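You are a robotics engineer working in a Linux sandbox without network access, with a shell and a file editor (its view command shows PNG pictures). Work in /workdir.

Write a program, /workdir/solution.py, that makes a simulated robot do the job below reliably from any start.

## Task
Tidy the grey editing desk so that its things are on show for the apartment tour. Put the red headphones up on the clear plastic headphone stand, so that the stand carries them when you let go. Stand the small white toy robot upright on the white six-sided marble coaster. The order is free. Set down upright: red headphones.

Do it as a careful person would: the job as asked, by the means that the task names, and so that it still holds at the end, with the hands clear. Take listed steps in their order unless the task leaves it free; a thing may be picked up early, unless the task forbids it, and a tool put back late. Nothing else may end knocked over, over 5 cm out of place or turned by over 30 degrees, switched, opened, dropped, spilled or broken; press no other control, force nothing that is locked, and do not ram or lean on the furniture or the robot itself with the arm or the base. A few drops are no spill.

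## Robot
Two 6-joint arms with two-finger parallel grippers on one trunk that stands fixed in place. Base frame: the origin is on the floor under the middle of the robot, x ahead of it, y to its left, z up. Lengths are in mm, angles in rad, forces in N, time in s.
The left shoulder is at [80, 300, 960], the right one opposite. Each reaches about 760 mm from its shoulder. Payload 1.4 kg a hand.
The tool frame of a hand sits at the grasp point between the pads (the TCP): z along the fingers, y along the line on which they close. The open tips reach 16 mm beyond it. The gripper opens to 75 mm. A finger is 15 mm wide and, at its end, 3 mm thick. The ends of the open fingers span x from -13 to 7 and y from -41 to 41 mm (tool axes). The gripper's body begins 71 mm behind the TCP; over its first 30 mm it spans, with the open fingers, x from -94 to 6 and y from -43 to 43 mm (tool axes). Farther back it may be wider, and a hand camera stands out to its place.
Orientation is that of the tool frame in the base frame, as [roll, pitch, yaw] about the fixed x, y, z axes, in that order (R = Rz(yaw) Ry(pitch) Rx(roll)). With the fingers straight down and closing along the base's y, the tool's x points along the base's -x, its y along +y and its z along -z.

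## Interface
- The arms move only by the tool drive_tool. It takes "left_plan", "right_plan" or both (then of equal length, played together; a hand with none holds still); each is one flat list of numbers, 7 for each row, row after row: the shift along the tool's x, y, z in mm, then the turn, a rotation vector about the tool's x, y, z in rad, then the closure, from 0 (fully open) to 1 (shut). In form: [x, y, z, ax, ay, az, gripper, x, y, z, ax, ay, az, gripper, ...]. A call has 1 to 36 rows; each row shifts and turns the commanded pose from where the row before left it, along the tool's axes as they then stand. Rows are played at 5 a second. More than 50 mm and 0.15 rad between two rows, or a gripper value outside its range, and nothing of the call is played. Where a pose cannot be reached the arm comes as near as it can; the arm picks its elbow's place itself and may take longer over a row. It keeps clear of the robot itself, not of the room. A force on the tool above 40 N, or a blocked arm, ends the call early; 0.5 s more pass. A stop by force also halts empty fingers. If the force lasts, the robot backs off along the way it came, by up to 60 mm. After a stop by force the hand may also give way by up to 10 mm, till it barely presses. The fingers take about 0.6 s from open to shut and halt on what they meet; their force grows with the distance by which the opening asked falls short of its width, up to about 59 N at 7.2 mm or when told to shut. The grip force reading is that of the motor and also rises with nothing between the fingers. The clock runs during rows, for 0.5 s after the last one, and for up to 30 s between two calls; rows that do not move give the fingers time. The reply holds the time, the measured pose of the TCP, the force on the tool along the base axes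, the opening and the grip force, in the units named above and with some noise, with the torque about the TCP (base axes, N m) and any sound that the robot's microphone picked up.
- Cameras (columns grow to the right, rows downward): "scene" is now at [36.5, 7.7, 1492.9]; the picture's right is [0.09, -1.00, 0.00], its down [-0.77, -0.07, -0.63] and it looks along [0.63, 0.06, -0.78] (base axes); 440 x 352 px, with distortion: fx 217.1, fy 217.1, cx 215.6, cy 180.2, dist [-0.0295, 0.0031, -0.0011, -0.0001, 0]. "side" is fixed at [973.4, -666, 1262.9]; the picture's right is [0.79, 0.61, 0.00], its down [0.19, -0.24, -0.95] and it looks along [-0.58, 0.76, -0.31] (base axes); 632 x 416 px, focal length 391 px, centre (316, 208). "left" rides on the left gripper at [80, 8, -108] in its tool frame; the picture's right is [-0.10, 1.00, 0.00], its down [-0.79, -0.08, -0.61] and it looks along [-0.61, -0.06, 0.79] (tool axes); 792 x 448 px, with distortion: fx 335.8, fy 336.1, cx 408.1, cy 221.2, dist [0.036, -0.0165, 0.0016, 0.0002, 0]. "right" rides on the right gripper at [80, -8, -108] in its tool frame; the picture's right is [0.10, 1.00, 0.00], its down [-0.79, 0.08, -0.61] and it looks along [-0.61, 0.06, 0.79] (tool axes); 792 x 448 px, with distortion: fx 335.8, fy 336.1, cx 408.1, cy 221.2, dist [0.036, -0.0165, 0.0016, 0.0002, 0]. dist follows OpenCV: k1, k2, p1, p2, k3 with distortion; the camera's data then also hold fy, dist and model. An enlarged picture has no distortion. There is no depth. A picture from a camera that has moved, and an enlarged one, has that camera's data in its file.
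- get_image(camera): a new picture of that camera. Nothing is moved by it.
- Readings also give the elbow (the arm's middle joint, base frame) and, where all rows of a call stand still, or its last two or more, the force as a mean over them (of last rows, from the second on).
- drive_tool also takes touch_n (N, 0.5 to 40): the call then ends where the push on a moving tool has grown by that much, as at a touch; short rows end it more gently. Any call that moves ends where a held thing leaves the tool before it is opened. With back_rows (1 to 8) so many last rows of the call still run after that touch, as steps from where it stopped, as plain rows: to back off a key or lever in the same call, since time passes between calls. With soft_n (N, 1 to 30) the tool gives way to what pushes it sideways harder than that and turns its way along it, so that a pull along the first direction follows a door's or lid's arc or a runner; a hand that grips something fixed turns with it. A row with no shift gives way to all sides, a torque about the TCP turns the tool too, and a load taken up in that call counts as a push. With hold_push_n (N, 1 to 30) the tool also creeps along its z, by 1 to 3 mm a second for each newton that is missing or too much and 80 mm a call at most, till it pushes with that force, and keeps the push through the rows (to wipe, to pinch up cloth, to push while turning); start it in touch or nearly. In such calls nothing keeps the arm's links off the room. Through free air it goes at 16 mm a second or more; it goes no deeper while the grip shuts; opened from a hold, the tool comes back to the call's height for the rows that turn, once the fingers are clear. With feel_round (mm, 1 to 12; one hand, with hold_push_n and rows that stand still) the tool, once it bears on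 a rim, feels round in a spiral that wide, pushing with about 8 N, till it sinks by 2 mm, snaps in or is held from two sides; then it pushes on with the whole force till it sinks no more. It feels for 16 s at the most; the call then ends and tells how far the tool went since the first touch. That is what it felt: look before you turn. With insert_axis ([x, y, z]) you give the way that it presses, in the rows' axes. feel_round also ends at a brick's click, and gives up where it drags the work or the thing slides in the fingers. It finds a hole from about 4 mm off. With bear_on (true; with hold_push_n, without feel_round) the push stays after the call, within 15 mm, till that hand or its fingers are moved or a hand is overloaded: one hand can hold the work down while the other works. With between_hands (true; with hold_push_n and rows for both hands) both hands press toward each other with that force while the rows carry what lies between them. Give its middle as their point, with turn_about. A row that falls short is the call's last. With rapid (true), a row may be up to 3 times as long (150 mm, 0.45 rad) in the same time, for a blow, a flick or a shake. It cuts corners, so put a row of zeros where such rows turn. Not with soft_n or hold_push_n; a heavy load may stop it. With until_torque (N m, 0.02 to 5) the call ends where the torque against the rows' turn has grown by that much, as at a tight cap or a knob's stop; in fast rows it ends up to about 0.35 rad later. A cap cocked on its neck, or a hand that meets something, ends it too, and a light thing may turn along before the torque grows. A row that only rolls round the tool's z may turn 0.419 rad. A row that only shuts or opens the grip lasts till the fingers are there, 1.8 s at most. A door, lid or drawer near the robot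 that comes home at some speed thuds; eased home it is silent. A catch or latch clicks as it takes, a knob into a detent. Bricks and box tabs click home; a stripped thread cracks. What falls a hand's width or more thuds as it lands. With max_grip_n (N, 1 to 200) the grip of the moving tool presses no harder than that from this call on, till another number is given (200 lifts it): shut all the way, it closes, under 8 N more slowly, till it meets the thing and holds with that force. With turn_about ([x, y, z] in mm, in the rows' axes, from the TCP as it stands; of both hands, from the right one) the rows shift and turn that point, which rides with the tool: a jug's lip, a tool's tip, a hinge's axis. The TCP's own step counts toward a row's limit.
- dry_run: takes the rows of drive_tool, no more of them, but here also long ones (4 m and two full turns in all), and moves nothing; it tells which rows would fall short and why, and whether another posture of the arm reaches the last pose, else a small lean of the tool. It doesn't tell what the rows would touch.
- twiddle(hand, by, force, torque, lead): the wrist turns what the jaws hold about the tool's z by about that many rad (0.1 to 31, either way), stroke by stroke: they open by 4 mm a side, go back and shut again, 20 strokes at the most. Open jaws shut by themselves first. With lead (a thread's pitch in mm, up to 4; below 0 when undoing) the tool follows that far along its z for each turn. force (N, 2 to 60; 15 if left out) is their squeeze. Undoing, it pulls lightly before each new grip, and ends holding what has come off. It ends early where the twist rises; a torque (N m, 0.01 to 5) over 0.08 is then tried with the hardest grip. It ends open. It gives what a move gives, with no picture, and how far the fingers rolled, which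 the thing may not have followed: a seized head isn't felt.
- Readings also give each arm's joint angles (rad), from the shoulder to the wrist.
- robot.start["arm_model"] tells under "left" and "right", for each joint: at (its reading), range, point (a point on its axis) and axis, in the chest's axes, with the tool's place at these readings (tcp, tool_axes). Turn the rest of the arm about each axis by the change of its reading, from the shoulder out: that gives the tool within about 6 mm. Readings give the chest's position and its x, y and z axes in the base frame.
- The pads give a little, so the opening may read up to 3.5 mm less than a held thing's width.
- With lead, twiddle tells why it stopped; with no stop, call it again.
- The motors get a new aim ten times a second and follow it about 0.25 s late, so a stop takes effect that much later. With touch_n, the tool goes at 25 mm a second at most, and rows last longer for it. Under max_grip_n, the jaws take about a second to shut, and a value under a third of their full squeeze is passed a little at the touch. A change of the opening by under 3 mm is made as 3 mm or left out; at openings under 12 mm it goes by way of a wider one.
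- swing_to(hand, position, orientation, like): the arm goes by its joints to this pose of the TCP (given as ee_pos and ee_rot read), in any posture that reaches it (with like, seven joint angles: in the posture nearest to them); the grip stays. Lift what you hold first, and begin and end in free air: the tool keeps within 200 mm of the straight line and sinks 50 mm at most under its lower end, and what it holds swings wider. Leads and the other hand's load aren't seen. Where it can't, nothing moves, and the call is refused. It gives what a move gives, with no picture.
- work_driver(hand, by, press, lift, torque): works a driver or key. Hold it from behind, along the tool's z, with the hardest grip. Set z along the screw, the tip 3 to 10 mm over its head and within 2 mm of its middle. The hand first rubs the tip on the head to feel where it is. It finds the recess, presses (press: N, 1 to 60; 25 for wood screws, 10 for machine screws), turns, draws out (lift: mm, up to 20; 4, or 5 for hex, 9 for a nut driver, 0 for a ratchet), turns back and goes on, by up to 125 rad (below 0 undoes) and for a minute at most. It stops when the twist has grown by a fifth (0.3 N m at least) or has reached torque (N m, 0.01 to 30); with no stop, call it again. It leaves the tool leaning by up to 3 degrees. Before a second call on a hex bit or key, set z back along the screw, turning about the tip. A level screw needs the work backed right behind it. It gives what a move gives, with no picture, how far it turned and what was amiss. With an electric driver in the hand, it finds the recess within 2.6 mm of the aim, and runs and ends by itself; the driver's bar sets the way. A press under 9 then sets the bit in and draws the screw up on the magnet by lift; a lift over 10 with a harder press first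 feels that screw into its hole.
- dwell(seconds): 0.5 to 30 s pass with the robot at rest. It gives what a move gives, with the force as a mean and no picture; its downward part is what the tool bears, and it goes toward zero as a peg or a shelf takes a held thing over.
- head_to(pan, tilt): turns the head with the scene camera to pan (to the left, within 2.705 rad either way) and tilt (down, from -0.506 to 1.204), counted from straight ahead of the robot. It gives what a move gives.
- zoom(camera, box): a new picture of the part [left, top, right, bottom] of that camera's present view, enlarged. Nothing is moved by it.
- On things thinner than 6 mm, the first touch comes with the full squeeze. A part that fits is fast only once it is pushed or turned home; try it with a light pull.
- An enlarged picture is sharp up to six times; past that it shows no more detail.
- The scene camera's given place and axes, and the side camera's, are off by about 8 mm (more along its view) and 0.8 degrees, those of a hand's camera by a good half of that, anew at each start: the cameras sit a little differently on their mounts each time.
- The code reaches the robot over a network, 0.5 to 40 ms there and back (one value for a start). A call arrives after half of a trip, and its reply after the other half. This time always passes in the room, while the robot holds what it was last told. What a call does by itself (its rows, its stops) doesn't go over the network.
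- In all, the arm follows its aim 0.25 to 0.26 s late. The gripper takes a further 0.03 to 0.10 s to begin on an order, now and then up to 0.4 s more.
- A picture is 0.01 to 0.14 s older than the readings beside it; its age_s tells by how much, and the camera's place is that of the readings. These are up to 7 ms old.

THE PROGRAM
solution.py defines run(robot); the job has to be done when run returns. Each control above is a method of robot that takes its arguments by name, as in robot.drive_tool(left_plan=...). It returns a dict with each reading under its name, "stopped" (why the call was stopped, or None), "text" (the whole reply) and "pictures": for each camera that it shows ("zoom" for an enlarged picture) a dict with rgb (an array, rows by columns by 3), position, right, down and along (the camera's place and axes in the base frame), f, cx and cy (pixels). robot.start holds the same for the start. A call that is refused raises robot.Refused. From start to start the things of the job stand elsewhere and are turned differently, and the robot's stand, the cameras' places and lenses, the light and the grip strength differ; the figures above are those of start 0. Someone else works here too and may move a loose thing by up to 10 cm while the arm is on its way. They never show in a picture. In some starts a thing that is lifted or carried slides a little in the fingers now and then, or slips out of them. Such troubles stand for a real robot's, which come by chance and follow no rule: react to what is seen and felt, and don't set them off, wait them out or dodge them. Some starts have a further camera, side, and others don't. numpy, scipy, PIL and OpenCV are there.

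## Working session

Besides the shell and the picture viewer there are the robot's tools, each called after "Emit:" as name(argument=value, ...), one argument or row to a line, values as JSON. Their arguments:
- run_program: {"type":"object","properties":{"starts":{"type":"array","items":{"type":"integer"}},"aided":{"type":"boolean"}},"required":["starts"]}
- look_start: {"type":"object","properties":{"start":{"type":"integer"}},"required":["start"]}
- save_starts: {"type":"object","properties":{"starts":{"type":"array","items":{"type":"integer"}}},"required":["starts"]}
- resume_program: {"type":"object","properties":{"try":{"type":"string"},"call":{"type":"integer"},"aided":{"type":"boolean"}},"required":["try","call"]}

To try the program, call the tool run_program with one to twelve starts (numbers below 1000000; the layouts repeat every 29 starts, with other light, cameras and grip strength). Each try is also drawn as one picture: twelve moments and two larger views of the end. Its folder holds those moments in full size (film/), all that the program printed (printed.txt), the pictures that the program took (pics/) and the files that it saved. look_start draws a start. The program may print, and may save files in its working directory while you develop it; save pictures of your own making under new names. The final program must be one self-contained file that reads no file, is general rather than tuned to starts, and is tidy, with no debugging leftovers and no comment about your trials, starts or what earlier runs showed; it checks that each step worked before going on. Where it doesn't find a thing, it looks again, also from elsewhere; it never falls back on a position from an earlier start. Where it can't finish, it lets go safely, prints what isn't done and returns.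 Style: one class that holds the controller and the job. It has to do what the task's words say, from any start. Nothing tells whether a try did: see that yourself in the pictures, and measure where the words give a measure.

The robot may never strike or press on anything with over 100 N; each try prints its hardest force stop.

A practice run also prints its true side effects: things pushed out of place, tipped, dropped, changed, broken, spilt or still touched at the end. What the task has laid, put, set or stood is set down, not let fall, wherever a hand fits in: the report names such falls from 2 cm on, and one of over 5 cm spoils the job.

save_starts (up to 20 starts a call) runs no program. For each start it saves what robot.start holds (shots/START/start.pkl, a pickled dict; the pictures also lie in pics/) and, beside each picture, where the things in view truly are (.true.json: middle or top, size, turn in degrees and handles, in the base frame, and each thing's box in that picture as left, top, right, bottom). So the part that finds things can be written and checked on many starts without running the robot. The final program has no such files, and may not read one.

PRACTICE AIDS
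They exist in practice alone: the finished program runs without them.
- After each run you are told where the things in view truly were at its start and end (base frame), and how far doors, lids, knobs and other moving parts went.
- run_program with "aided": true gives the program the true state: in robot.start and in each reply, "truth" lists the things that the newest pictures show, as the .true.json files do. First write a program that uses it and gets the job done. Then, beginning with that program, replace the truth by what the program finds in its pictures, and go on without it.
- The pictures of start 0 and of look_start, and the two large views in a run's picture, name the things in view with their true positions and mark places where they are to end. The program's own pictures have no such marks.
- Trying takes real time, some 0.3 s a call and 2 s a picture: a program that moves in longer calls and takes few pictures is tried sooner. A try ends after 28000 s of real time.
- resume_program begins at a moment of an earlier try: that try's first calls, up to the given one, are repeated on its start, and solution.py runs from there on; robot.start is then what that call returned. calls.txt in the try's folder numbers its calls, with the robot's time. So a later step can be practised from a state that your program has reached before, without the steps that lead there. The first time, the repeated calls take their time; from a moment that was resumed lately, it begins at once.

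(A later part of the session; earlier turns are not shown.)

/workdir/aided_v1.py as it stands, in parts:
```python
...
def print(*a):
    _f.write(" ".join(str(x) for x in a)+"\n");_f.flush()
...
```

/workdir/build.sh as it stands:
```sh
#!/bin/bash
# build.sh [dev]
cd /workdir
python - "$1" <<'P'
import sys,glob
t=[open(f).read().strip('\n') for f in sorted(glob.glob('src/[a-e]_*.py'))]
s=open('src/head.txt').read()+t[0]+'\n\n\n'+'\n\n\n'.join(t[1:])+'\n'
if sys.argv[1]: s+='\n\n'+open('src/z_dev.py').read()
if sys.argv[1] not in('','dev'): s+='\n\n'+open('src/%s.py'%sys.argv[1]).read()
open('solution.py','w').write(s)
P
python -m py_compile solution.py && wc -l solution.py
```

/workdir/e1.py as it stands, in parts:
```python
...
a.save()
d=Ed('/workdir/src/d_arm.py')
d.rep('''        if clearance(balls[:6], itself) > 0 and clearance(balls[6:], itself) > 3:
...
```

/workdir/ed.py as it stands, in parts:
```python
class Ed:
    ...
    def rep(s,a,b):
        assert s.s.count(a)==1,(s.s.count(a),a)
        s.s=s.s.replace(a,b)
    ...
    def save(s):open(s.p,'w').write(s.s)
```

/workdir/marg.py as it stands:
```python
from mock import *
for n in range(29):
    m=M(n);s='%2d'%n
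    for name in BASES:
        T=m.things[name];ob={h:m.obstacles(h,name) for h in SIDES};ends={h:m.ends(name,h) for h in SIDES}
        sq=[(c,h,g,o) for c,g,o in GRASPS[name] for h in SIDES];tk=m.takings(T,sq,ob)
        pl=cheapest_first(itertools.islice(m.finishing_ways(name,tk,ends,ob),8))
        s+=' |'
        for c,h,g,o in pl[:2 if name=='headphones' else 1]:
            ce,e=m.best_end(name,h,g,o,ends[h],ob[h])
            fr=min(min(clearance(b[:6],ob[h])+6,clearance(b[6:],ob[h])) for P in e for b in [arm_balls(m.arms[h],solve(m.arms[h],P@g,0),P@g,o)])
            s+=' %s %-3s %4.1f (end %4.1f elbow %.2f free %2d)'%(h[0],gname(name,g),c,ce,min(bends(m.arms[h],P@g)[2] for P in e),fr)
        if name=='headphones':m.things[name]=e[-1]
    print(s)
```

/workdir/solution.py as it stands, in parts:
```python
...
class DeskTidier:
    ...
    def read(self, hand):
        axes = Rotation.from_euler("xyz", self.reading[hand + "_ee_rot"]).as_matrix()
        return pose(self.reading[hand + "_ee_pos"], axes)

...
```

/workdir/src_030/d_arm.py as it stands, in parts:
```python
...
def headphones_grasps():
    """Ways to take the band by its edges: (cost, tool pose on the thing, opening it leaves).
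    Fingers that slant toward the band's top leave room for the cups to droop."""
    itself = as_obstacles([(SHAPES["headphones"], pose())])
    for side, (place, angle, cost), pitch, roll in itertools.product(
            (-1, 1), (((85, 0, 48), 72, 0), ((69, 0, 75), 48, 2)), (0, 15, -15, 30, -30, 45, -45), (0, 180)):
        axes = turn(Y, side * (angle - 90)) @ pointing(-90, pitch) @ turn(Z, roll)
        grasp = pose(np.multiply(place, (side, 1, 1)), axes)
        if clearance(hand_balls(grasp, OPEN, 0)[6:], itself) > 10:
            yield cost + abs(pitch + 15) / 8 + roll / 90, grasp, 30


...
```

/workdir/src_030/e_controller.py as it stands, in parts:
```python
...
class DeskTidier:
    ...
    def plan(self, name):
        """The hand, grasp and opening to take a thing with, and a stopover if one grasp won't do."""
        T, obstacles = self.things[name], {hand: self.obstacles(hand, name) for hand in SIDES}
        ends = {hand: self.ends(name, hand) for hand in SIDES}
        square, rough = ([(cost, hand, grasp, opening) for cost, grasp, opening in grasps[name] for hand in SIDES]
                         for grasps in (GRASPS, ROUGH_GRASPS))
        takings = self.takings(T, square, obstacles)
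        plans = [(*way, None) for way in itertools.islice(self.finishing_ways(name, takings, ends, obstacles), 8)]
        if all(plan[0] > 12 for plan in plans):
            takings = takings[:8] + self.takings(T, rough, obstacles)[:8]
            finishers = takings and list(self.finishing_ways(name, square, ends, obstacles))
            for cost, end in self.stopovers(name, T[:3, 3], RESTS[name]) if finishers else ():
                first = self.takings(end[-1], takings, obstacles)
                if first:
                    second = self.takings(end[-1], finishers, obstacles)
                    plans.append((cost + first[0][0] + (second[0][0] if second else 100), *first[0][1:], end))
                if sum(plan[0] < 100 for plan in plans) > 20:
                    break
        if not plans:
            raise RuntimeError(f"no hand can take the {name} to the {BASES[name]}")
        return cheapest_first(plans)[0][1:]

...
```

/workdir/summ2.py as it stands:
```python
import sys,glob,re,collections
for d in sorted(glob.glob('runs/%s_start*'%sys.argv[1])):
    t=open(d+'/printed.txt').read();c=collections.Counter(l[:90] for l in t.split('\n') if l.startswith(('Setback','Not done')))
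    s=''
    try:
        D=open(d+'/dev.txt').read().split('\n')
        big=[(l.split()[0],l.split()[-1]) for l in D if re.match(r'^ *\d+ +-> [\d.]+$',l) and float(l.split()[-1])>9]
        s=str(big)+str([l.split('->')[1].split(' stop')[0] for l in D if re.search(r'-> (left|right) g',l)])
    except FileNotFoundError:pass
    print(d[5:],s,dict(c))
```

View /workdir/v/end.png

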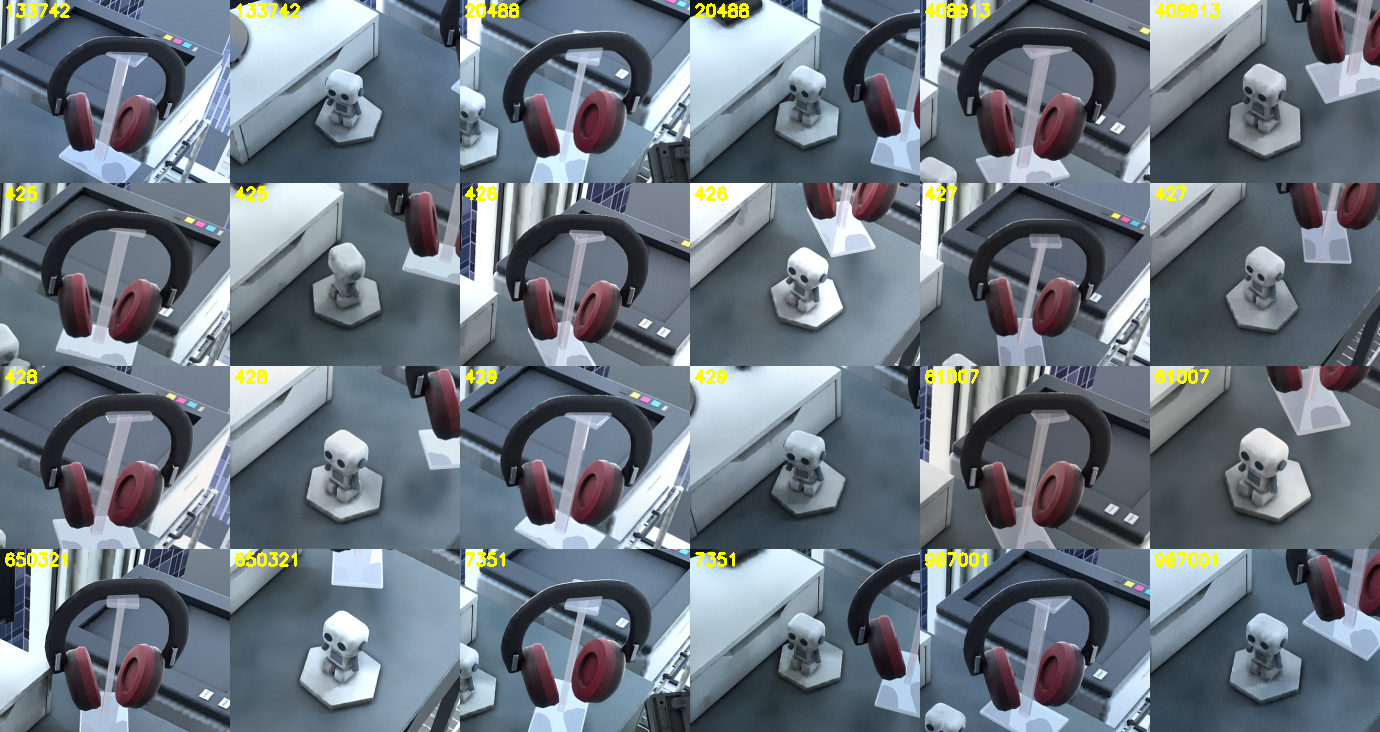

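```bash
cd /workdir && export OMP_NUM_THREADS=1 OPENBLAS_NUM_THREADS=1 && python - <<'E'
from ed import Ed
e=Ed()
e.rep("if all(plan[0] > 12 for plan in plans):","if all(plan[0] > 9 for plan in plans):")
e.save()
e=Ed('/workdir/src/d_arm.py')
e.rep("((69, 0, 75), 48, 2))","((69, 0, 75), 48, 3))")
e.save()
E
(python mock.py > mock_new.txt &) ; python marg.py | awk 'NR==7||NR==14||NR==19||NR==20||NR==22||NR==24||NR==28'; sleep 25; grep -cE '!!|NOGOAL' mock_new.txt; grep -E '^(19|21|23|27) ' mock_new.txt; wc -l mock_new.txt; cat mc2.py | head -60
```

```text
 6 | r g0   7.4 (end  4.6 elbow 1.40 free 17) r g10  9.7 (end  5.1 elbow 1.44 free 11) | l g0   0.3 (end  0.2 elbow 0.71 free 35)
13 | r g0   4.0 (end  1.2 elbow 1.46 free 15) r g10  6.7 (end  2.1 elbow 1.48 free 10) | l g0   0.4 (end  0.3 elbow 0.79 free 42)
18 | r g0   5.7 (end  2.9 elbow 1.43 free 18) r g10  7.7 (end  3.1 elbow 1.48 free  9) | l g0   0.5 (end  0.4 elbow 1.02 free 42)
19 | r g3   2.3 (end  2.0 elbow 1.11 free 20) r g10  7.0 (end  2.3 elbow 1.18 free  8) | l g4  12.7 (end 11.4 elbow 0.37 free  8)
21 | r g0   6.3 (end  2.9 elbow 1.43 free  9) r g10  6.5 (end  1.9 elbow 1.45 free 12) | l g0   0.4 (end  0.3 elbow 0.82 free 42)
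23 | r g0   5.8 (end  2.5 elbow 1.34 free 17) r g10  7.3 (end  2.7 elbow 1.43 free 11) | l g0   0.6 (end  0.5 elbow 0.76 free 27)
27 | r g3  14.3 (end 14.0 elbow 0.53 free 10) r g12 19.0 (end 12.6 elbow 0.47 free  7) | l g0   0.4 (end  0.3 elbow 0.86 free 42)
0
19 hea  right g3 0.2s | 222/222 0.0s cost 2.0 az 1 off 0 tilt 0 yaw 86>86 lift 28 | 486/486 0.1s top 933 | 365/365 0.0s
19 toy  left g0 STOP 4.7s | 308/308 0.0s down839 cost 0.9 az -30 off 147 tilt 0 | 122/122 0.0s top 848 | 434/434 0.0s right g0 0.3s | 310/310 0.0s cost 0.2 az 20 off 0 tilt 0 | 226/226 0.0s top 858 | 328/328 0.0s
21 hea  right g0 0.2s | 217/217 0.0s cost 2.9 az -13 off 0 tilt 0 yaw 76>76 lift 28 | 474/473 0.2s top 933 | 294/294 0.0s
21 toy  left g0 0.1s | 308/308 0.0s down839 cost 0.3 az -50 off 0 tilt 0 | 213/213 0.0s top 858 | 483/483 0.0s
23 hea  right g0 0.2s | 262/262 0.0s cost 2.5 az -1 off 0 tilt 0 yaw 88>88 lift 28 | 488/488 0.1s top 933 | 318/316 0.2s
23 toy  left g0 0.1s | 271/271 0.0s down839 cost 0.5 az -30 off 0 tilt 0 | 150/150 0.0s top 858 | 440/440 0.0s
27 hea  right g3 1.6s | 249/249 0.0s cost 14.0 az -35 off 10 tilt 0 yaw 85>49 lift 85 | 484/484 0.1s top 990 | 370/370 0.0s
27 toy  left g0 0.1s | 258/258 0.0s down839 cost 0.3 az -50 off 0 tilt 0 | 213/213 0.0s top 858 | 482/482 0.0s
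58 mock_new.txt
from mock import *
import collections
from multiprocessing import Pool
what=sys.argv[1];N_=int(sys.argv[2])
def one(seed):
    rng=np.random.default_rng(seed)
    while True:
        n=int(rng.integers(29));m=M(n)
        if what=='toy':m.things['headphones']=pose(m.things['stand'][:3,3]+HUNG*Z,turn(Z,80))
        a,b=m.things[what][:3,3],m.things[BASES[what]][:3,3]
        p=a+rng.uniform(0,1)**2*(b-a)+rng.normal(0,110 if what=='toy' else 60,3)
        k=rng.choice(range(1,9),p=[.35,.35]+[.05]*6) if what=='toy' else rng.integers(2)
        axes,height,_=RESTS[what][k if what=='toy' else 0]
        T=pose(m.grounded(what,p[None])[0]+height*Z,turn(Z,rng.uniform(0,360))@axes)
        P=apply(T,np.concatenate([p[0] for p in SHAPES[what]]));r=apply(inverse(m.room),P);c=apply(inverse(m.room),T[:3,3])
        if c[1]<DESK_FRONT+20 or c[0]>DESK_END-20 or c[1]>720:continue
        if c[2]>850 and (c[1]<RISER_FRONT+15 or c[0]>RISER_END-15):continue
        others=as_obstacles([(FURNITURE[1:]+FARTHER_FURNITURE,m.room)]+[(SHAPES[o],X_) for o,X_ in m.things.items() if o!=what])
        if clearance(np.c_[P+(0,0,5),np.zeros(len(P))],others)<0:continue
        break
    m.things[what]=T;t=time.time()
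    try:m.job(what)
    except RuntimeError as e:m.out+=' !! %s'%e
    bad='!!' in m.out or 'NOGOAL' in m.out
    return c,apply(inverse(m.room),apply(T,40*Z)),k,bad,m.out,time.time()-t
with Pool(2) as pool:R_=pool.map(one,range(N_),1)
im=np.full((650,900,3),255,np.uint8);px=lambda p:(int(p[0]+100),int(800-p[1]))
for pts,*_ in FURNITURE+FARTHER_FURNITURE:cv2.polylines(im,[cv2.convexHull(np.array([px(p) for p in pts]))],True,(150,150,150))
for c,h,k,bad,out,t in R_:
    col=(0,0,255) if bad and 'no hand' in out else (255,0,255) if bad else (0,160,255) if 'STOP' in out else (0,160,0)
    cv2.arrowedLine(im,px(2*c-h),px(h),col,1 if k>2 else 2,cv2.LINE_AA,tipLength=.25)
cv2.imwrite('v/cover.png',im)
print('bad',np.mean([r[3] for r in R_]),'stop',np.mean(['STOP' in r[4] for r in R_]),'time',np.mean([r[5] for r in R_]),max(r[5] for r in R_))
for i,r in enumerate(R_):
    if r[3] and 'no hand' not in r[4]:print(i,r[0],r[4][-200:])
```

```bash
cd /workdir && ./build.sh dev
```

```text
1499 solution.py
```

Emit:
run_program(
  starts=[512,541,570,514,543,572,516,545,574],
)

```text
start 512: the program ran to its end; ended at 138 s after 129 calls; force stops 0; side effects: none; picture: runs/033_start512/film.png
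truly, at the start (base frame, mm): red headphones middle [460.0, -7.0, 794.0], turned 45.0 degrees; headphone stand middle [757.0, -323.0, 880.0], turned 64.0 degrees; toy robot middle [709.0, 136.0, 917.0], turned -93.0 degrees; marble coaster middle [694.0, -150.0, 765.0], turned 177.0 degrees; wide video plug middle [308.0, 380.0, 764.0], turned -148.0 degrees; left monitor middle [392.0, 544.0, 935.0], turned -26.0 degrees; memory stick middle [244.0, 495.0, 864.0], turned -41.0 degrees; charging cable middle [616.0, 270.0, 763.0]; left monitor screen middle [383.0, 528.0, 1080.0], turned to -0.0 degrees (shut -2.0, open 18.0); left desk drawer middle [139.0, 376.0, 683.0], slid to 0.0 (shut 0.0, open 300.0); right desk drawer middle [595.0, -80.0, 683.0], slid to 0.0 (shut 0.0, open 180.0); left white drawer middle [228.0, 601.0, 792.0], slid to 0.0 (shut 0.0, open 180.0); card reader middle [228.0, 621.0, 868.0], turned -57.0 degrees; right monitor middle [779.0, 157.0, 935.0], turned -66.0 degrees; right monitor screen middle [762.0, 150.0, 1080.0], turned to -0.0 degrees (shut -2.0, open 18.0)
truly, at the end (base frame, mm): red headphones middle [756.0, -323.0, 906.0], turned 82.0 degrees; headphone stand middle [757.0, -323.0, 880.0], turned 64.0 degrees; toy robot middle [698.0, -150.0, 819.0], turned -72.0 degrees; marble coaster middle [694.0, -150.0, 765.0], turned 177.0 degrees; memory stick middle [244.0, 495.0, 864.0], turned -41.0 degrees; wide video plug middle [308.0, 380.0, 764.0], turned -148.0 degrees; left monitor screen middle [383.0, 528.0, 1080.0], turned to -0.0 degrees (shut -2.0, open 18.0); left monitor middle [392.0, 544.0, 935.0], turned -26.0 degrees; card reader middle [228.0, 621.0, 868.0], turned -57.0 degrees; left white drawer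 middle [228.0, 601.0, 792.0], slid to 0.0 (shut 0.0, open 180.0); left desk drawer middle [139.0, 376.0, 683.0], slid to 0.0 (shut 0.0, open 300.0); charging cable middle [616.0, 270.0, 763.0]; right desk drawer middle [595.0, -80.0, 683.0], slid to 0.0 (shut 0.0, open 180.0)
truly, parts that move: left monitor screen turns from -2 (shut) to 18 (open) degrees: -0 at the start, -0 to -0 on the way, -0 at the end; left desk drawer slides from 0 (shut) to 300 (open) mm: 0 at the start, 0 to 0 on the way, 0 at the end; right desk drawer slides from 0 (shut) to 180 (open) mm: 0 at the start, 0 to 0 on the way, 0 at the end; left white drawer slides from 0 (shut) to 180 (open) mm: 0 at the start, 0 to 0 on the way, 0 at the end; right monitor screen turns from -2 (shut) to 18 (open) degrees: -0 at the start, -0.1 to -0 on the way, -0.1 at the end; left monitor power button slides from 0 (shut) to 2 (open) mm: -0 at the start, -0 to -0 on the way, -0 at the end; right white drawer slides from 0 (shut) to 180 (open) mm: 0 at the start, 0 to 0 on the way, 0 at the end; right monitor power button slides from 0 (shut) to 2 (open) mm: -0 at the start, -0 to -0 on the way, -0 at the end
Done: the headphones on the stand.
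Done: the toy on the coaster.
calls 129 cpu 33

start 541: the program ran to its end; ended at 257 s after 208 calls; force stops 0; side effects: none; picture: runs/033_start541/film.png
truly, at the start (base frame, mm): red headphones middle [460.0, -7.0, 794.0], turned 45.0 degrees; headphone stand middle [757.0, -323.0, 880.0], turned 64.0 degrees; toy robot middle [709.0, 136.0, 917.0], turned -93.0 degrees; marble coaster middle [694.0, -150.0, 765.0], turned 177.0 degrees; wide video plug middle [308.0, 380.0, 764.0], turned -148.0 degrees; left monitor middle [392.0, 544.0, 935.0], turned -26.0 degrees; charging cable middle [616.0, 270.0, 763.0]; left monitor screen middle [383.0, 528.0, 1080.0], turned to -0.0 degrees (shut -2.0, open 18.0); left desk drawer middle [139.0, 376.0, 683.0], slid to 0.0 (shut 0.0, open 300.0); left white drawer middle [228.0, 601.0, 792.0], slid to 0.0 (shut 0.0, open 180.0); right desk drawer middle [595.0, -80.0, 683.0], slid to 0.0 (shut 0.0, open 180.0); right monitor middle [779.0, 157.0, 935.0], turned -66.0 degrees; right monitor screen middle [762.0, 150.0, 1080.0], turned to -0.0 degrees (shut -2.0, open 18.0)
truly, at the end (base frame, mm): red headphones middle [757.0, -323.0, 904.0], turned 64.0 degrees; headphone stand middle [757.0, -323.0, 880.0], turned 64.0 degrees; toy robot middle [701.0, -148.0, 819.0], turned -71.0 degrees; marble coaster middle [696.0, -151.0, 765.0], turned 178.0 degrees; memory stick middle [244.0, 495.0, 864.0], turned -41.0 degrees; wide video plug middle [308.0, 380.0, 764.0], turned -148.0 degrees; left monitor screen middle [383.0, 528.0, 1080.0], turned to -0.0 degrees (shut -2.0, open 18.0); left monitor middle [392.0, 544.0, 935.0], turned -26.0 degrees; video cable middle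 [426.0, 398.0, 763.0]; power adapter middle [507.0, 313.0, 771.0], turned 125.0 degrees; slim charging plug middle [511.0, 362.0, 764.0], turned 176.0 degrees; left white drawer middle [228.0, 601.0, 792.0], slid to 0.0 (shut 0.0, open 180.0); left desk drawer middle [139.0, 376.0, 683.0], slid to 0.0 (shut 0.0, open 300.0); charging cable middle [616.0, 270.0, 763.0]; right desk drawer middle [595.0, -80.0, 683.0], slid to 0.0 (shut 0.0, open 180.0)
truly, parts that move: left monitor screen turns from -2 (shut) to 18 (open) degrees: -0 at the start, -0 to -0 on the way, -0 at the end; left desk drawer slides from 0 (shut) to 300 (open) mm: 0 at the start, 0 to 0 on the way, 0 at the end; left white drawer slides from 0 (shut) to 180 (open) mm: 0 at the start, 0 to 0 on the way, 0 at the end; right desk drawer slides from 0 (shut) to 180 (open) mm: 0 at the start, 0 to 0 on the way, 0 at the end; right monitor screen turns from -2 (shut) to 18 (open) degrees: -0 at the start, -0.1 to -0 on the way, -0.1 at the end; left monitor power button slides from 0 (shut) to 2 (open) mm: -0 at the start, -0 to -0 on the way, -0 at the end; right white drawer slides from 0 (shut) to 180 (open) mm: 0 at the start, 0 to 0 on the way, -0 at the end; right monitor power button slides from 0 (shut) to 2 (open) mm: -0 at the start, -0 to -0 on the way, -0 at the end
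Setback with the headphones: the load slipped out of the fingers.
Setback with the toy: the load slipped out of the fingers.
Setback with the toy: the load slipped out of the fingers.
Done: the headphones on the stand.
Done: the toy on the coaster.
calls 208 cpu 86

start 570: the program ran to its end; ended at 137 s after 131 calls; force stops 0; side effects: none; picture: runs/033_start570/film.png
truly, at the start (base frame, mm): red headphones middle [460.0, -7.0, 794.0], turned 45.0 degrees; headphone stand middle [757.0, -323.0, 880.0], turned 64.0 degrees; toy robot middle [709.0, 136.0, 917.0], turned -93.0 degrees; marble coaster middle [694.0, -150.0, 765.0], turned 177.0 degrees; video cable middle [426.0, 398.0, 763.0]; power adapter middle [507.0, 313.0, 771.0], turned 125.0 degrees; wide video plug middle [308.0, 380.0, 764.0], turned -148.0 degrees; left monitor middle [392.0, 544.0, 935.0], turned -26.0 degrees; memory stick middle [244.0, 495.0, 864.0], turned -41.0 degrees; charging cable middle [616.0, 270.0, 763.0]; left monitor screen middle [383.0, 528.0, 1080.0], turned to -0.0 degrees (shut -2.0, open 18.0); left desk drawer middle [139.0, 376.0, 683.0], slid to 0.0 (shut 0.0, open 300.0); right desk drawer middle [595.0, -80.0, 683.0], slid to 0.0 (shut 0.0, open 180.0); left white drawer middle [228.0, 601.0, 792.0], slid to 0.0 (shut 0.0, open 180.0); card reader middle [228.0, 621.0, 868.0], turned -57.0 degrees; right monitor middle [779.0, 157.0, 935.0], turned -66.0 degrees
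truly, at the end (base frame, mm): red headphones middle [754.0, -321.0, 905.0], turned 69.0 degrees; headphone stand middle [757.0, -323.0, 880.0], turned 64.0 degrees; toy robot middle [697.0, -154.0, 819.0], turned -71.0 degrees; marble coaster middle [694.0, -150.0, 765.0], turned 177.0 degrees; memory stick middle [244.0, 495.0, 864.0], turned -41.0 degrees; wide video plug middle [308.0, 380.0, 764.0], turned -148.0 degrees; left monitor screen middle [383.0, 528.0, 1080.0], turned to -0.0 degrees (shut -2.0, open 18.0); left monitor middle [392.0, 544.0, 935.0], turned -26.0 degrees; video cable middle [426.0, 398.0, 763.0]; power adapter middle [507.0, 313.0, 771.0], turned 125.0 degrees; card reader middle [228.0, 621.0, 868.0], turned -57.0 degrees; plug adapter middle [157.0, 595.0, 863.0], turned -20.0 degrees; left white drawer middle [228.0, 601.0, 792.0], slid to 0.0 (shut 0.0, open 180.0); left desk drawer middle [139.0, 376.0, 683.0], slid to 0.0 (shut 0.0, open 300.0); charging cable middle [616.0, 270.0, 763.0]; right desk drawer middle [595.0, -80.0, 683.0], slid to 0.0 (shut 0.0, open 180.0)
truly, parts that move: left monitor screen turns from -2 (shut) to 18 (open) degrees: -0 at the start, -0 to -0 on the way, -0 at the end; left desk drawer slides from 0 (shut) to 300 (open) mm: 0 at the start, 0 to 0 on the way, 0 at the end; right desk drawer slides from 0 (shut) to 180 (open) mm: 0 at the start, 0 to 0 on the way, 0 at the end; left white drawer slides from 0 (shut) to 180 (open) mm: 0 at the start, 0 to 0 on the way, 0 at the end; left monitor power button slides from 0 (shut) to 2 (open) mm: -0 at the start, -0 to -0 on the way, -0 at the end; right white drawer slides from 0 (shut) to 180 (open) mm: 0 at the start, 0 to 0 on the way, 0 at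 the end; right monitor power button slides from 0 (shut) to 2 (open) mm: -0 at the start, -0 to -0 on the way, -0 at the end; printer print button slides from 0 (shut) to 2 (open) mm: -0 at the start, -0 to -0 on the way, -0 at the end
Done: the headphones on the stand.
Done: the toy on the coaster.
calls 131 cpu 33

start 514: the program ran to its end; ended at 131 s after 126 calls; force stops 0; side effects: none; picture: runs/033_start514/film.png
truly, at the start (base frame, mm): red headphones middle [460.0, -7.0, 794.0], turned 45.0 degrees; headphone stand middle [717.0, -287.0, 880.0], turned 172.0 degrees; toy robot middle [709.0, 136.0, 917.0], turned -93.0 degrees; marble coaster middle [581.0, -151.0, 765.0], turned -107.0 degrees; wide video plug middle [378.0, 397.0, 764.0], turned 144.0 degrees; video cable middle [426.0, 398.0, 763.0]; wide video plug middle [308.0, 380.0, 764.0], turned -148.0 degrees; left monitor middle [392.0, 544.0, 935.0], turned -26.0 degrees; memory stick middle [244.0, 495.0, 864.0], turned -41.0 degrees; charging cable middle [616.0, 270.0, 763.0]; left monitor screen middle [383.0, 528.0, 1080.0], turned to -0.0 degrees (shut -2.0, open 18.0); left desk drawer middle [139.0, 376.0, 683.0], slid to 0.0 (shut 0.0, open 300.0); left white drawer middle [228.0, 601.0, 792.0], slid to 0.0 (shut 0.0, open 180.0); right desk drawer middle [595.0, -80.0, 683.0], slid to 0.0 (shut 0.0, open 180.0); card reader middle [228.0, 621.0, 868.0], turned -57.0 degrees; right monitor middle [779.0, 157.0, 935.0], turned -66.0 degrees
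truly, at the end (base frame, mm): red headphones middle [714.0, -286.0, 904.0], turned 59.0 degrees; headphone stand middle [717.0, -287.0, 880.0], turned 172.0 degrees; toy robot middle [583.0, -149.0, 819.0], turned -141.0 degrees; marble coaster middle [581.0, -151.0, 765.0], turned -108.0 degrees; wide video plug middle [308.0, 380.0, 764.0], turned -148.0 degrees; memory stick middle [244.0, 495.0, 864.0], turned -41.0 degrees; wide video plug middle [378.0, 397.0, 764.0], turned 144.0 degrees; left monitor screen middle [383.0, 528.0, 1080.0], turned to -0.0 degrees (shut -2.0, open 18.0); video cable middle [426.0, 398.0, 763.0]; left monitor middle [392.0, 544.0, 935.0], turned -26.0 degrees; card reader middle [228.0, 621.0, 868.0], turned -57.0 degrees; left white drawer middle [228.0, 601.0, 792.0], slid to 0.0 (shut 0.0, open 180.0); left desk drawer middle [139.0, 376.0, 683.0], slid to 0.0 (shut 0.0, open 300.0); charging cable middle [616.0, 270.0, 763.0]; right desk drawer middle [595.0, -80.0, 683.0], slid to 0.0 (shut 0.0, open 180.0)
truly, parts that move: left monitor screen turns from -2 (shut) to 18 (open) degrees: -0 at the start, -0 to -0 on the way, -0 at the end; left desk drawer slides from 0 (shut) to 300 (open) mm: 0 at the start, 0 to 0 on the way, 0 at the end; left white drawer slides from 0 (shut) to 180 (open) mm: 0 at the start, 0 to 0 on the way, 0 at the end; right desk drawer slides from 0 (shut) to 180 (open) mm: 0 at the start, 0 to 0 on the way, 0 at the end; left monitor power button slides from 0 (shut) to 2 (open) mm: -0 at the start, -0 to -0 on the way, -0 at the end; right white drawer slides from 0 (shut) to 180 (open) mm: 0 at the start, 0 to 0 on the way, 0 at the end; right monitor power button slides from 0 (shut) to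 2 (open) mm: -0 at the start, -0 to -0 on the way, -0 at the end; printer power button slides from 0 (shut) to 2 (open) mm: -0 at the start, -0 to -0 on the way, -0 at the end
Setback with the headphones: the load slipped out of the fingers.
Done: the headphones on the stand.
Done: the toy on the coaster.
calls 126 cpu 31

start 543: the program ran to its end; ended at 103 s after 103 calls; force stops 0; side effects: none; picture: runs/033_start543/film.png
truly, at the start (base frame, mm): red headphones middle [460.0, -7.0, 794.0], turned 45.0 degrees; headphone stand middle [717.0, -287.0, 880.0], turned 172.0 degrees; toy robot middle [709.0, 136.0, 917.0], turned -93.0 degrees; marble coaster middle [581.0, -151.0, 765.0], turned -107.0 degrees; wide video plug middle [308.0, 380.0, 764.0], turned -148.0 degrees; left monitor middle [392.0, 544.0, 935.0], turned -26.0 degrees; charging cable middle [616.0, 270.0, 763.0]; memory stick middle [244.0, 495.0, 864.0], turned -41.0 degrees; left monitor screen middle [383.0, 528.0, 1080.0], turned to -0.0 degrees (shut -2.0, open 18.0); left desk drawer middle [139.0, 376.0, 683.0], slid to 0.0 (shut 0.0, open 300.0); right desk drawer middle [595.0, -80.0, 683.0], slid to 0.0 (shut 0.0, open 180.0); left white drawer middle [228.0, 601.0, 792.0], slid to 0.0 (shut 0.0, open 180.0); card reader middle [228.0, 621.0, 868.0], turned -57.0 degrees; right monitor middle [779.0, 157.0, 935.0], turned -66.0 degrees; right monitor screen middle [762.0, 150.0, 1080.0], turned to -0.0 degrees (shut -2.0, open 18.0)
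truly, at the end (base frame, mm): red headphones middle [715.0, -287.0, 904.0], turned 81.0 degrees; headphone stand middle [717.0, -287.0, 880.0], turned 172.0 degrees; toy robot middle [584.0, -150.0, 819.0], turned -142.0 degrees; marble coaster middle [581.0, -151.0, 765.0], turned -107.0 degrees; wide video plug middle [308.0, 380.0, 764.0], turned -148.0 degrees; memory stick middle [244.0, 495.0, 864.0], turned -41.0 degrees; left monitor screen middle [383.0, 528.0, 1080.0], turned to -0.0 degrees (shut -2.0, open 18.0); left monitor middle [392.0, 544.0, 935.0], turned -26.0 degrees; card reader middle [228.0, 621.0, 868.0], turned -57.0 degrees; left white drawer middle [228.0, 601.0, 792.0], slid to 0.0 (shut 0.0, open 180.0); left desk drawer middle [139.0, 376.0, 683.0], slid to 0.0 (shut 0.0, open 300.0); charging cable middle [616.0, 270.0, 763.0]; right desk drawer middle [595.0, -80.0, 683.0], slid to 0.0 (shut 0.0, open 180.0)
truly, parts that move: left monitor screen turns from -2 (shut) to 18 (open) degrees: -0 at the start, -0 to -0 on the way, -0 at the end; left desk drawer slides from 0 (shut) to 300 (open) mm: 0 at the start, 0 to 0 on the way, 0 at the end; right desk drawer slides from 0 (shut) to 180 (open) mm: 0 at the start, 0 to 0 on the way, 0 at the end; left white drawer slides from 0 (shut) to 180 (open) mm: 0 at the start, 0 to 0 on the way, 0 at the end; right monitor screen turns from -2 (shut) to 18 (open) degrees: -0 at the start, -0.1 to -0 on the way, -0.1 at the end; left monitor power button slides from 0 (shut) to 2 (open) mm: -0 at the start, -0 to -0 on the way, -0 at the end; right white drawer slides from 0 (shut) to 180 (open) mm: 0 at the start, 0 to 0 on the way, 0 at the end; right monitor power button slides from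 0 (shut) to 2 (open) mm: -0 at the start, -0 to -0 on the way, -0 at the end
Done: the headphones on the stand.
Done: the toy on the coaster.
calls 103 cpu 24

start 572: the program ran to its end; ended at 99 s after 97 calls; force stops 0; side effects: none; picture: runs/033_start572/film.png
truly, at the start (base frame, mm): red headphones middle [460.0, -7.0, 794.0], turned 45.0 degrees; headphone stand middle [717.0, -287.0, 880.0], turned 172.0 degrees; toy robot middle [709.0, 136.0, 917.0], turned -93.0 degrees; marble coaster middle [581.0, -151.0, 765.0], turned -107.0 degrees; wide video plug middle [308.0, 380.0, 764.0], turned -148.0 degrees; left monitor middle [392.0, 544.0, 935.0], turned -26.0 degrees; charging cable middle [616.0, 270.0, 763.0]; left monitor screen middle [383.0, 528.0, 1080.0], turned to -0.0 degrees (shut -2.0, open 18.0); left desk drawer middle [139.0, 376.0, 683.0], slid to 0.0 (shut 0.0, open 300.0); left white drawer middle [228.0, 601.0, 792.0], slid to 0.0 (shut 0.0, open 180.0); right desk drawer middle [595.0, -80.0, 683.0], slid to 0.0 (shut 0.0, open 180.0); card reader middle [228.0, 621.0, 868.0], turned -57.0 degrees; plug adapter middle [157.0, 595.0, 863.0], turned -20.0 degrees; right monitor middle [779.0, 157.0, 935.0], turned -66.0 degrees; right monitor screen middle [762.0, 150.0, 1080.0], turned to -0.0 degrees (shut -2.0, open 18.0)
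truly, at the end (base frame, mm): red headphones middle [719.0, -290.0, 904.0], turned 83.0 degrees; headphone stand middle [717.0, -287.0, 880.0], turned 172.0 degrees; toy robot middle [579.0, -149.0, 819.0], turned -142.0 degrees; marble coaster middle [581.0, -151.0, 765.0], turned -107.0 degrees; wide video plug middle [308.0, 380.0, 764.0], turned -148.0 degrees; memory stick middle [244.0, 495.0, 864.0], turned -41.0 degrees; left monitor screen middle [383.0, 528.0, 1080.0], turned to -0.0 degrees (shut -2.0, open 18.0); left monitor middle [392.0, 544.0, 935.0], turned -26.0 degrees; card reader middle [228.0, 621.0, 868.0], turned -57.0 degrees; plug adapter middle [157.0, 595.0, 863.0], turned -20.0 degrees; left white drawer middle [228.0, 601.0, 792.0], slid to 0.0 (shut 0.0, open 180.0); left desk drawer middle [139.0, 376.0, 683.0], slid to 0.0 (shut 0.0, open 300.0); charging cable middle [616.0, 270.0, 763.0]; right desk drawer middle [595.0, -80.0, 683.0], slid to 0.0 (shut 0.0, open 180.0)
truly, parts that move: left monitor screen turns from -2 (shut) to 18 (open) degrees: -0 at the start, -0 to -0 on the way, -0 at the end; left desk drawer slides from 0 (shut) to 300 (open) mm: 0 at the start, 0 to 0 on the way, 0 at the end; left white drawer slides from 0 (shut) to 180 (open) mm: 0 at the start, 0 to 0 on the way, 0 at the end; right desk drawer slides from 0 (shut) to 180 (open) mm: 0 at the start, 0 to 0 on the way, 0 at the end; right monitor screen turns from -2 (shut) to 18 (open) degrees: -0 at the start, -0.1 to -0 on the way, -0.1 at the end; left monitor power button slides from 0 (shut) to 2 (open) mm: -0 at the start, -0 to -0 on the way, -0 at the end; right white drawer slides from 0 (shut) to 180 (open) mm: 0 at the start, 0 to 0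 on the way, 0 at the end; right monitor power button slides from 0 (shut) to 2 (open) mm: -0 at the start, -0 to -0 on the way, -0 at the end
Done: the headphones on the stand.
Done: the toy on the coaster.
calls 97 cpu 23

start 516: the program ran to its end; ended at 113 s after 107 calls; force stops 0; side effects: none; picture: runs/033_start516/film.png
truly, at the start (base frame, mm): red headphones middle [460.0, 63.0, 794.0], turned 45.0 degrees; headphone stand middle [720.0, -284.0, 880.0], turned 45.0 degrees; toy robot middle [709.0, 207.0, 917.0], turned -93.0 degrees; marble coaster middle [676.0, -27.0, 765.0], turned 159.0 degrees; video cable middle [426.0, 469.0, 763.0]; wide video plug middle [308.0, 451.0, 764.0], turned -148.0 degrees; left monitor middle [392.0, 615.0, 935.0], turned -26.0 degrees; left monitor screen middle [383.0, 599.0, 1080.0], turned to -0.0 degrees (shut -2.0, open 18.0); left desk drawer middle [139.0, 447.0, 683.0], slid to 0.0 (shut 0.0, open 300.0); right monitor middle [779.0, 228.0, 935.0], turned -66.0 degrees; right desk drawer middle [595.0, -9.0, 683.0], slid to 0.0 (shut 0.0, open 180.0); left white drawer middle [228.0, 672.0, 792.0], slid to 0.0 (shut 0.0, open 180.0); right monitor screen middle [762.0, 221.0, 1080.0], turned to -0.0 degrees (shut -2.0, open 18.0); card reader middle [228.0, 692.0, 868.0], turned -57.0 degrees
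truly, at the end (base frame, mm): red headphones middle [719.0, -285.0, 905.0], turned 58.0 degrees; headphone stand middle [720.0, -284.0, 880.0], turned 45.0 degrees; toy robot middle [680.0, -26.0, 819.0], turned -120.0 degrees; marble coaster middle [676.0, -27.0, 765.0], turned 159.0 degrees; wide video plug middle [308.0, 451.0, 764.0], turned -148.0 degrees; video cable middle [426.0, 469.0, 763.0]; memory stick middle [244.0, 565.0, 864.0], turned -41.0 degrees; left monitor screen middle [383.0, 599.0, 1080.0], turned to -0.0 degrees (shut -2.0, open 18.0); left monitor middle [392.0, 615.0, 935.0], turned -26.0 degrees; charging cable middle [616.0, 341.0, 763.0]; left desk drawer middle [139.0, 447.0, 683.0], slid to 0.0 (shut 0.0, open 300.0); card reader middle [228.0, 692.0, 868.0], turned -57.0 degrees; left white drawer middle [228.0, 672.0, 792.0], slid to 0.0 (shut 0.0, open 180.0)
truly, parts that move: left monitor screen turns from -2 (shut) to 18 (open) degrees: -0 at the start, -0 to -0 on the way, -0 at the end; left desk drawer slides from 0 (shut) to 300 (open) mm: 0 at the start, 0 to 0 on the way, 0 at the end; right desk drawer slides from 0 (shut) to 180 (open) mm: 0 at the start, 0 to 0 on the way, 0 at the end; left white drawer slides from 0 (shut) to 180 (open) mm: 0 at the start, 0 to 0 on the way, 0 at the end; right monitor screen turns from -2 (shut) to 18 (open) degrees: -0 at the start, -0.1 to -0 on the way, -0.1 at the end; left monitor power button slides from 0 (shut) to 2 (open) mm: -0 at the start, -0 to -0 on the way, -0 at the end; right white drawer slides from 0 (shut) to 180 (open) mm: 0 at the start, 0 to 0 on the way, 0 at the end; right monitor power button slides from 0 (shut) to 2 (open) mm: -0 at the start, -0 to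 -0 on the way, -0 at the end
Done: the headphones on the stand.
Done: the toy on the coaster.
calls 107 cpu 32

start 545: the program ran to its end; ended at 115 s after 106 calls; force stops 0; side effects: none; picture: runs/033_start545/film.png
truly, at the start (base frame, mm): red headphones middle [460.0, 63.0, 794.0], turned 45.0 degrees; headphone stand middle [720.0, -284.0, 880.0], turned 45.0 degrees; toy robot middle [709.0, 207.0, 917.0], turned -93.0 degrees; marble coaster middle [676.0, -27.0, 765.0], turned 159.0 degrees; video cable middle [426.0, 469.0, 763.0]; wide video plug middle [308.0, 451.0, 764.0], turned -148.0 degrees; left monitor middle [392.0, 615.0, 935.0], turned -26.0 degrees; left monitor screen middle [383.0, 599.0, 1080.0], turned to -0.0 degrees (shut -2.0, open 18.0); left desk drawer middle [139.0, 447.0, 683.0], slid to 0.0 (shut 0.0, open 300.0); right monitor middle [779.0, 228.0, 935.0], turned -66.0 degrees; right desk drawer middle [595.0, -9.0, 683.0], slid to 0.0 (shut 0.0, open 180.0); right monitor screen middle [762.0, 221.0, 1080.0], turned to -0.0 degrees (shut -2.0, open 18.0); left white drawer middle [228.0, 672.0, 792.0], slid to 0.0 (shut 0.0, open 180.0); right white drawer middle [795.0, 106.0, 792.0], slid to 0.0 (shut 0.0, open 180.0)
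truly, at the end (base frame, mm): red headphones middle [711.0, -285.0, 904.0], turned 97.0 degrees; headphone stand middle [720.0, -284.0, 880.0], turned 45.0 degrees; toy robot middle [682.0, -26.0, 819.0], turned -119.0 degrees; marble coaster middle [676.0, -27.0, 765.0], turned 159.0 degrees; wide video plug middle [308.0, 451.0, 764.0], turned -148.0 degrees; video cable middle [426.0, 469.0, 763.0]; left monitor screen middle [383.0, 599.0, 1080.0], turned to -0.0 degrees (shut -2.0, open 18.0); left monitor middle [392.0, 615.0, 935.0], turned -26.0 degrees; charging cable middle [616.0, 341.0, 763.0]; left desk drawer middle [139.0, 447.0, 683.0], slid to 0.0 (shut 0.0, open 300.0); left white drawer middle [228.0, 672.0, 792.0], slid to 0.0 (shut 0.0, open 180.0)
truly, parts that move: left monitor screen turns from -2 (shut) to 18 (open) degrees: -0 at the start, -0 to -0 on the way, -0 at the end; left desk drawer slides from 0 (shut) to 300 (open) mm: 0 at the start, 0 to 0 on the way, 0 at the end; right desk drawer slides from 0 (shut) to 180 (open) mm: 0 at the start, 0 to 0 on the way, 0 at the end; right monitor screen turns from -2 (shut) to 18 (open) degrees: -0 at the start, -0.1 to -0 on the way, -0.1 at the end; left white drawer slides from 0 (shut) to 180 (open) mm: 0 at the start, 0 to 0 on the way, 0 at the end; right white drawer slides from 0 (shut) to 180 (open) mm: 0 at the start, 0 to 0 on the way, 0 at the end; left monitor power button slides from 0 (shut) to 2 (open) mm: -0 at the start, -0 to -0 on the way, -0 at the end; right monitor power button slides from 0 (shut) to 2 (open) mm: -0 at the start, -0 to -0 on the way, -0 at the end
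Done: the headphones on the stand.
Done: the toy on the coaster.
calls 106 cpu 32

start 574: the program ran to its end; ended at 107 s after 106 calls; force stops 0; side effects: none; picture: runs/033_start574/film.png
truly, at the start (base frame, mm): red headphones middle [460.0, 63.0, 794.0], turned 45.0 degrees; headphone stand middle [720.0, -284.0, 880.0], turned 45.0 degrees; toy robot middle [709.0, 207.0, 917.0], turned -93.0 degrees; marble coaster middle [676.0, -27.0, 765.0], turned 159.0 degrees; wide video plug middle [308.0, 451.0, 764.0], turned -148.0 degrees; memory stick middle [244.0, 565.0, 864.0], turned -41.0 degrees; left monitor middle [392.0, 615.0, 935.0], turned -26.0 degrees; left monitor screen middle [383.0, 599.0, 1080.0], turned to -0.0 degrees (shut -2.0, open 18.0); left desk drawer middle [139.0, 447.0, 683.0], slid to 0.0 (shut 0.0, open 300.0); right monitor middle [779.0, 228.0, 935.0], turned -66.0 degrees; right desk drawer middle [595.0, -9.0, 683.0], slid to 0.0 (shut 0.0, open 180.0); right monitor screen middle [762.0, 221.0, 1080.0], turned to -0.0 degrees (shut -2.0, open 18.0); left white drawer middle [228.0, 672.0, 792.0], slid to 0.0 (shut 0.0, open 180.0); card reader middle [228.0, 692.0, 868.0], turned -57.0 degrees; plug adapter middle [157.0, 666.0, 863.0], turned -20.0 degrees; right white drawer middle [795.0, 106.0, 792.0], slid to 0.0 (shut 0.0, open 180.0)
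truly, at the end (base frame, mm): red headphones middle [712.0, -284.0, 904.0], turned 96.0 degrees; headphone stand middle [720.0, -284.0, 880.0], turned 45.0 degrees; toy robot middle [675.0, -25.0, 819.0], turned -120.0 degrees; marble coaster middle [676.0, -27.0, 765.0], turned 159.0 degrees; wide video plug middle [308.0, 451.0, 764.0], turned -148.0 degrees; memory stick middle [244.0, 565.0, 864.0], turned -41.0 degrees; left monitor screen middle [383.0, 599.0, 1080.0], turned to -0.0 degrees (shut -2.0, open 18.0); left monitor middle [392.0, 615.0, 935.0], turned -26.0 degrees; charging cable middle [616.0, 341.0, 763.0]; left desk drawer middle [139.0, 447.0, 683.0], slid to 0.0 (shut 0.0, open 300.0); card reader middle [228.0, 692.0, 868.0], turned -57.0 degrees; left white drawer middle [228.0, 672.0, 792.0], slid to 0.0 (shut 0.0, open 180.0)
truly, parts that move: left monitor screen turns from -2 (shut) to 18 (open) degrees: -0 at the start, -0 to -0 on the way, -0 at the end; left desk drawer slides from 0 (shut) to 300 (open) mm: 0 at the start, 0 to 0 on the way, 0 at the end; right desk drawer slides from 0 (shut) to 180 (open) mm: 0 at the start, 0 to 0 on the way, 0 at the end; right monitor screen turns from -2 (shut) to 18 (open) degrees: -0 at the start, -0.1 to -0 on the way, -0.1 at the end; left white drawer slides from 0 (shut) to 180 (open) mm: 0 at the start, 0 to 0 on the way, 0 at the end; right white drawer slides from 0 (shut) to 180 (open) mm: 0 at the start, 0 to 0 on the way, 0 at the end; printer power button slides from 0 (shut) to 2 (open) mm: -0 at the start, -0 to -0 on the way, -0 at the end; left monitor power button slides from 0 (shut) to 2 (open) mm: -0 at the start, -0 to -0 on the way, -0 at the end
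Done: the headphones on the stand.
Done: the toy on the coaster.
calls 106 cpu 26
```

```bash
cd /workdir && python summ2.py 033; cp -r src src_033 && ./build.sh && cp solution.py solution_033_clean.txt && diff solution.py solution_030_clean.txt; awk 'length>116{print FILENAME": "FNR}' solution.py; python -m pyflakes solution.py 2>&1 | head; grep -nE 'open\(|truth|pickle|start ?[0-9]|trial|debug|TODO|imwrite|sleep' solution.py; grep -nE '^class |^import |^from |print\(' solution.py; python - <<'E'
import ast,re
s=open('/workdir/solution.py').read();t=ast.parse(s)
names=[n.name for n in ast.walk(t) if isinstance(n,ast.FunctionDef)]+[x.id for n in t.body if isinstance(n,ast.Assign) for g in n.targets for x in ast.walk(g) if isinstance(x,ast.Name)]
print('unused:',[n for n in names if len(re.findall(r'\b%s\b'%n,s))<2])
E
```

```text
033_start512 [('25', '10.1')][' right g3', ' left g2', ' right g0'] {}
033_start514 [('26', '12.2'), ('50', '28.7'), ('52', '49.5')][' right g10', ' right g3', ' left g2'] {'Setback with the headphones: the load slipped out of the fingers.': 1}
033_start516 [('31', '30.5'), ('33', '54.2'), ('35', '29.0')][' right g10', ' left g2'] {}
033_start541 [('25', '11.2'), ('47', '10.8'), ('49', '41.1'), ('51', '78.5')][' right g3', ' right g3', ' left g2', ' right g530', ' left g7', ' right g6'] {'Setback with the headphones: the load slipped out of the fingers.': 1, 'Setback with the toy: the load slipped out of the fingers.': 2}
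033_start543 [('28', '10.2')][' right g10', ' left g2'] {}
033_start545 [('27', '11.7')][' right g0', ' left g2'] {}
033_start570 [('24', '27.9'), ('28', '9.6'), ('30', '9.3')][' right g3', ' left g0', ' right g0'] {}
033_start572 [('24', '9.6')][' right g3', ' left g2'] {}
033_start574 [('25', '12.1')][' right g0', ' left g2'] {}
1440 solution.py
604c604
<             (-1, 1), (((85, 0, 48), 72, 0), ((69, 0, 75), 48, 3)), (0, 15, -15, 30, -30, 45, -45), (0, 180)):
---
>             (-1, 1), (((85, 0, 48), 72, 0), ((69, 0, 75), 48, 2)), (0, 15, -15, 30, -30, 45, -45), (0, 180)):
1164c1164
<         if all(plan[0] > 9 for plan in plans):
---
>         if all(plan[0] > 12 for plan in plans):
python3.13: No module named pyflakes
6:import contextlib
7:import functools
8:import itertools
9:import math
10:import re
12:import cv2
13:import numpy as np
14:from scipy.spatial import ConvexHull
15:from scipy.spatial.transform import Rotation
665:class DeskTidier:
1408:                print(f"Setback with the {name}: {setback}.")
1436:            print(f"{'Done' if done[name] else 'Not done'}: the {name} on the {base}.")
unused: ['run', '__init__']
```

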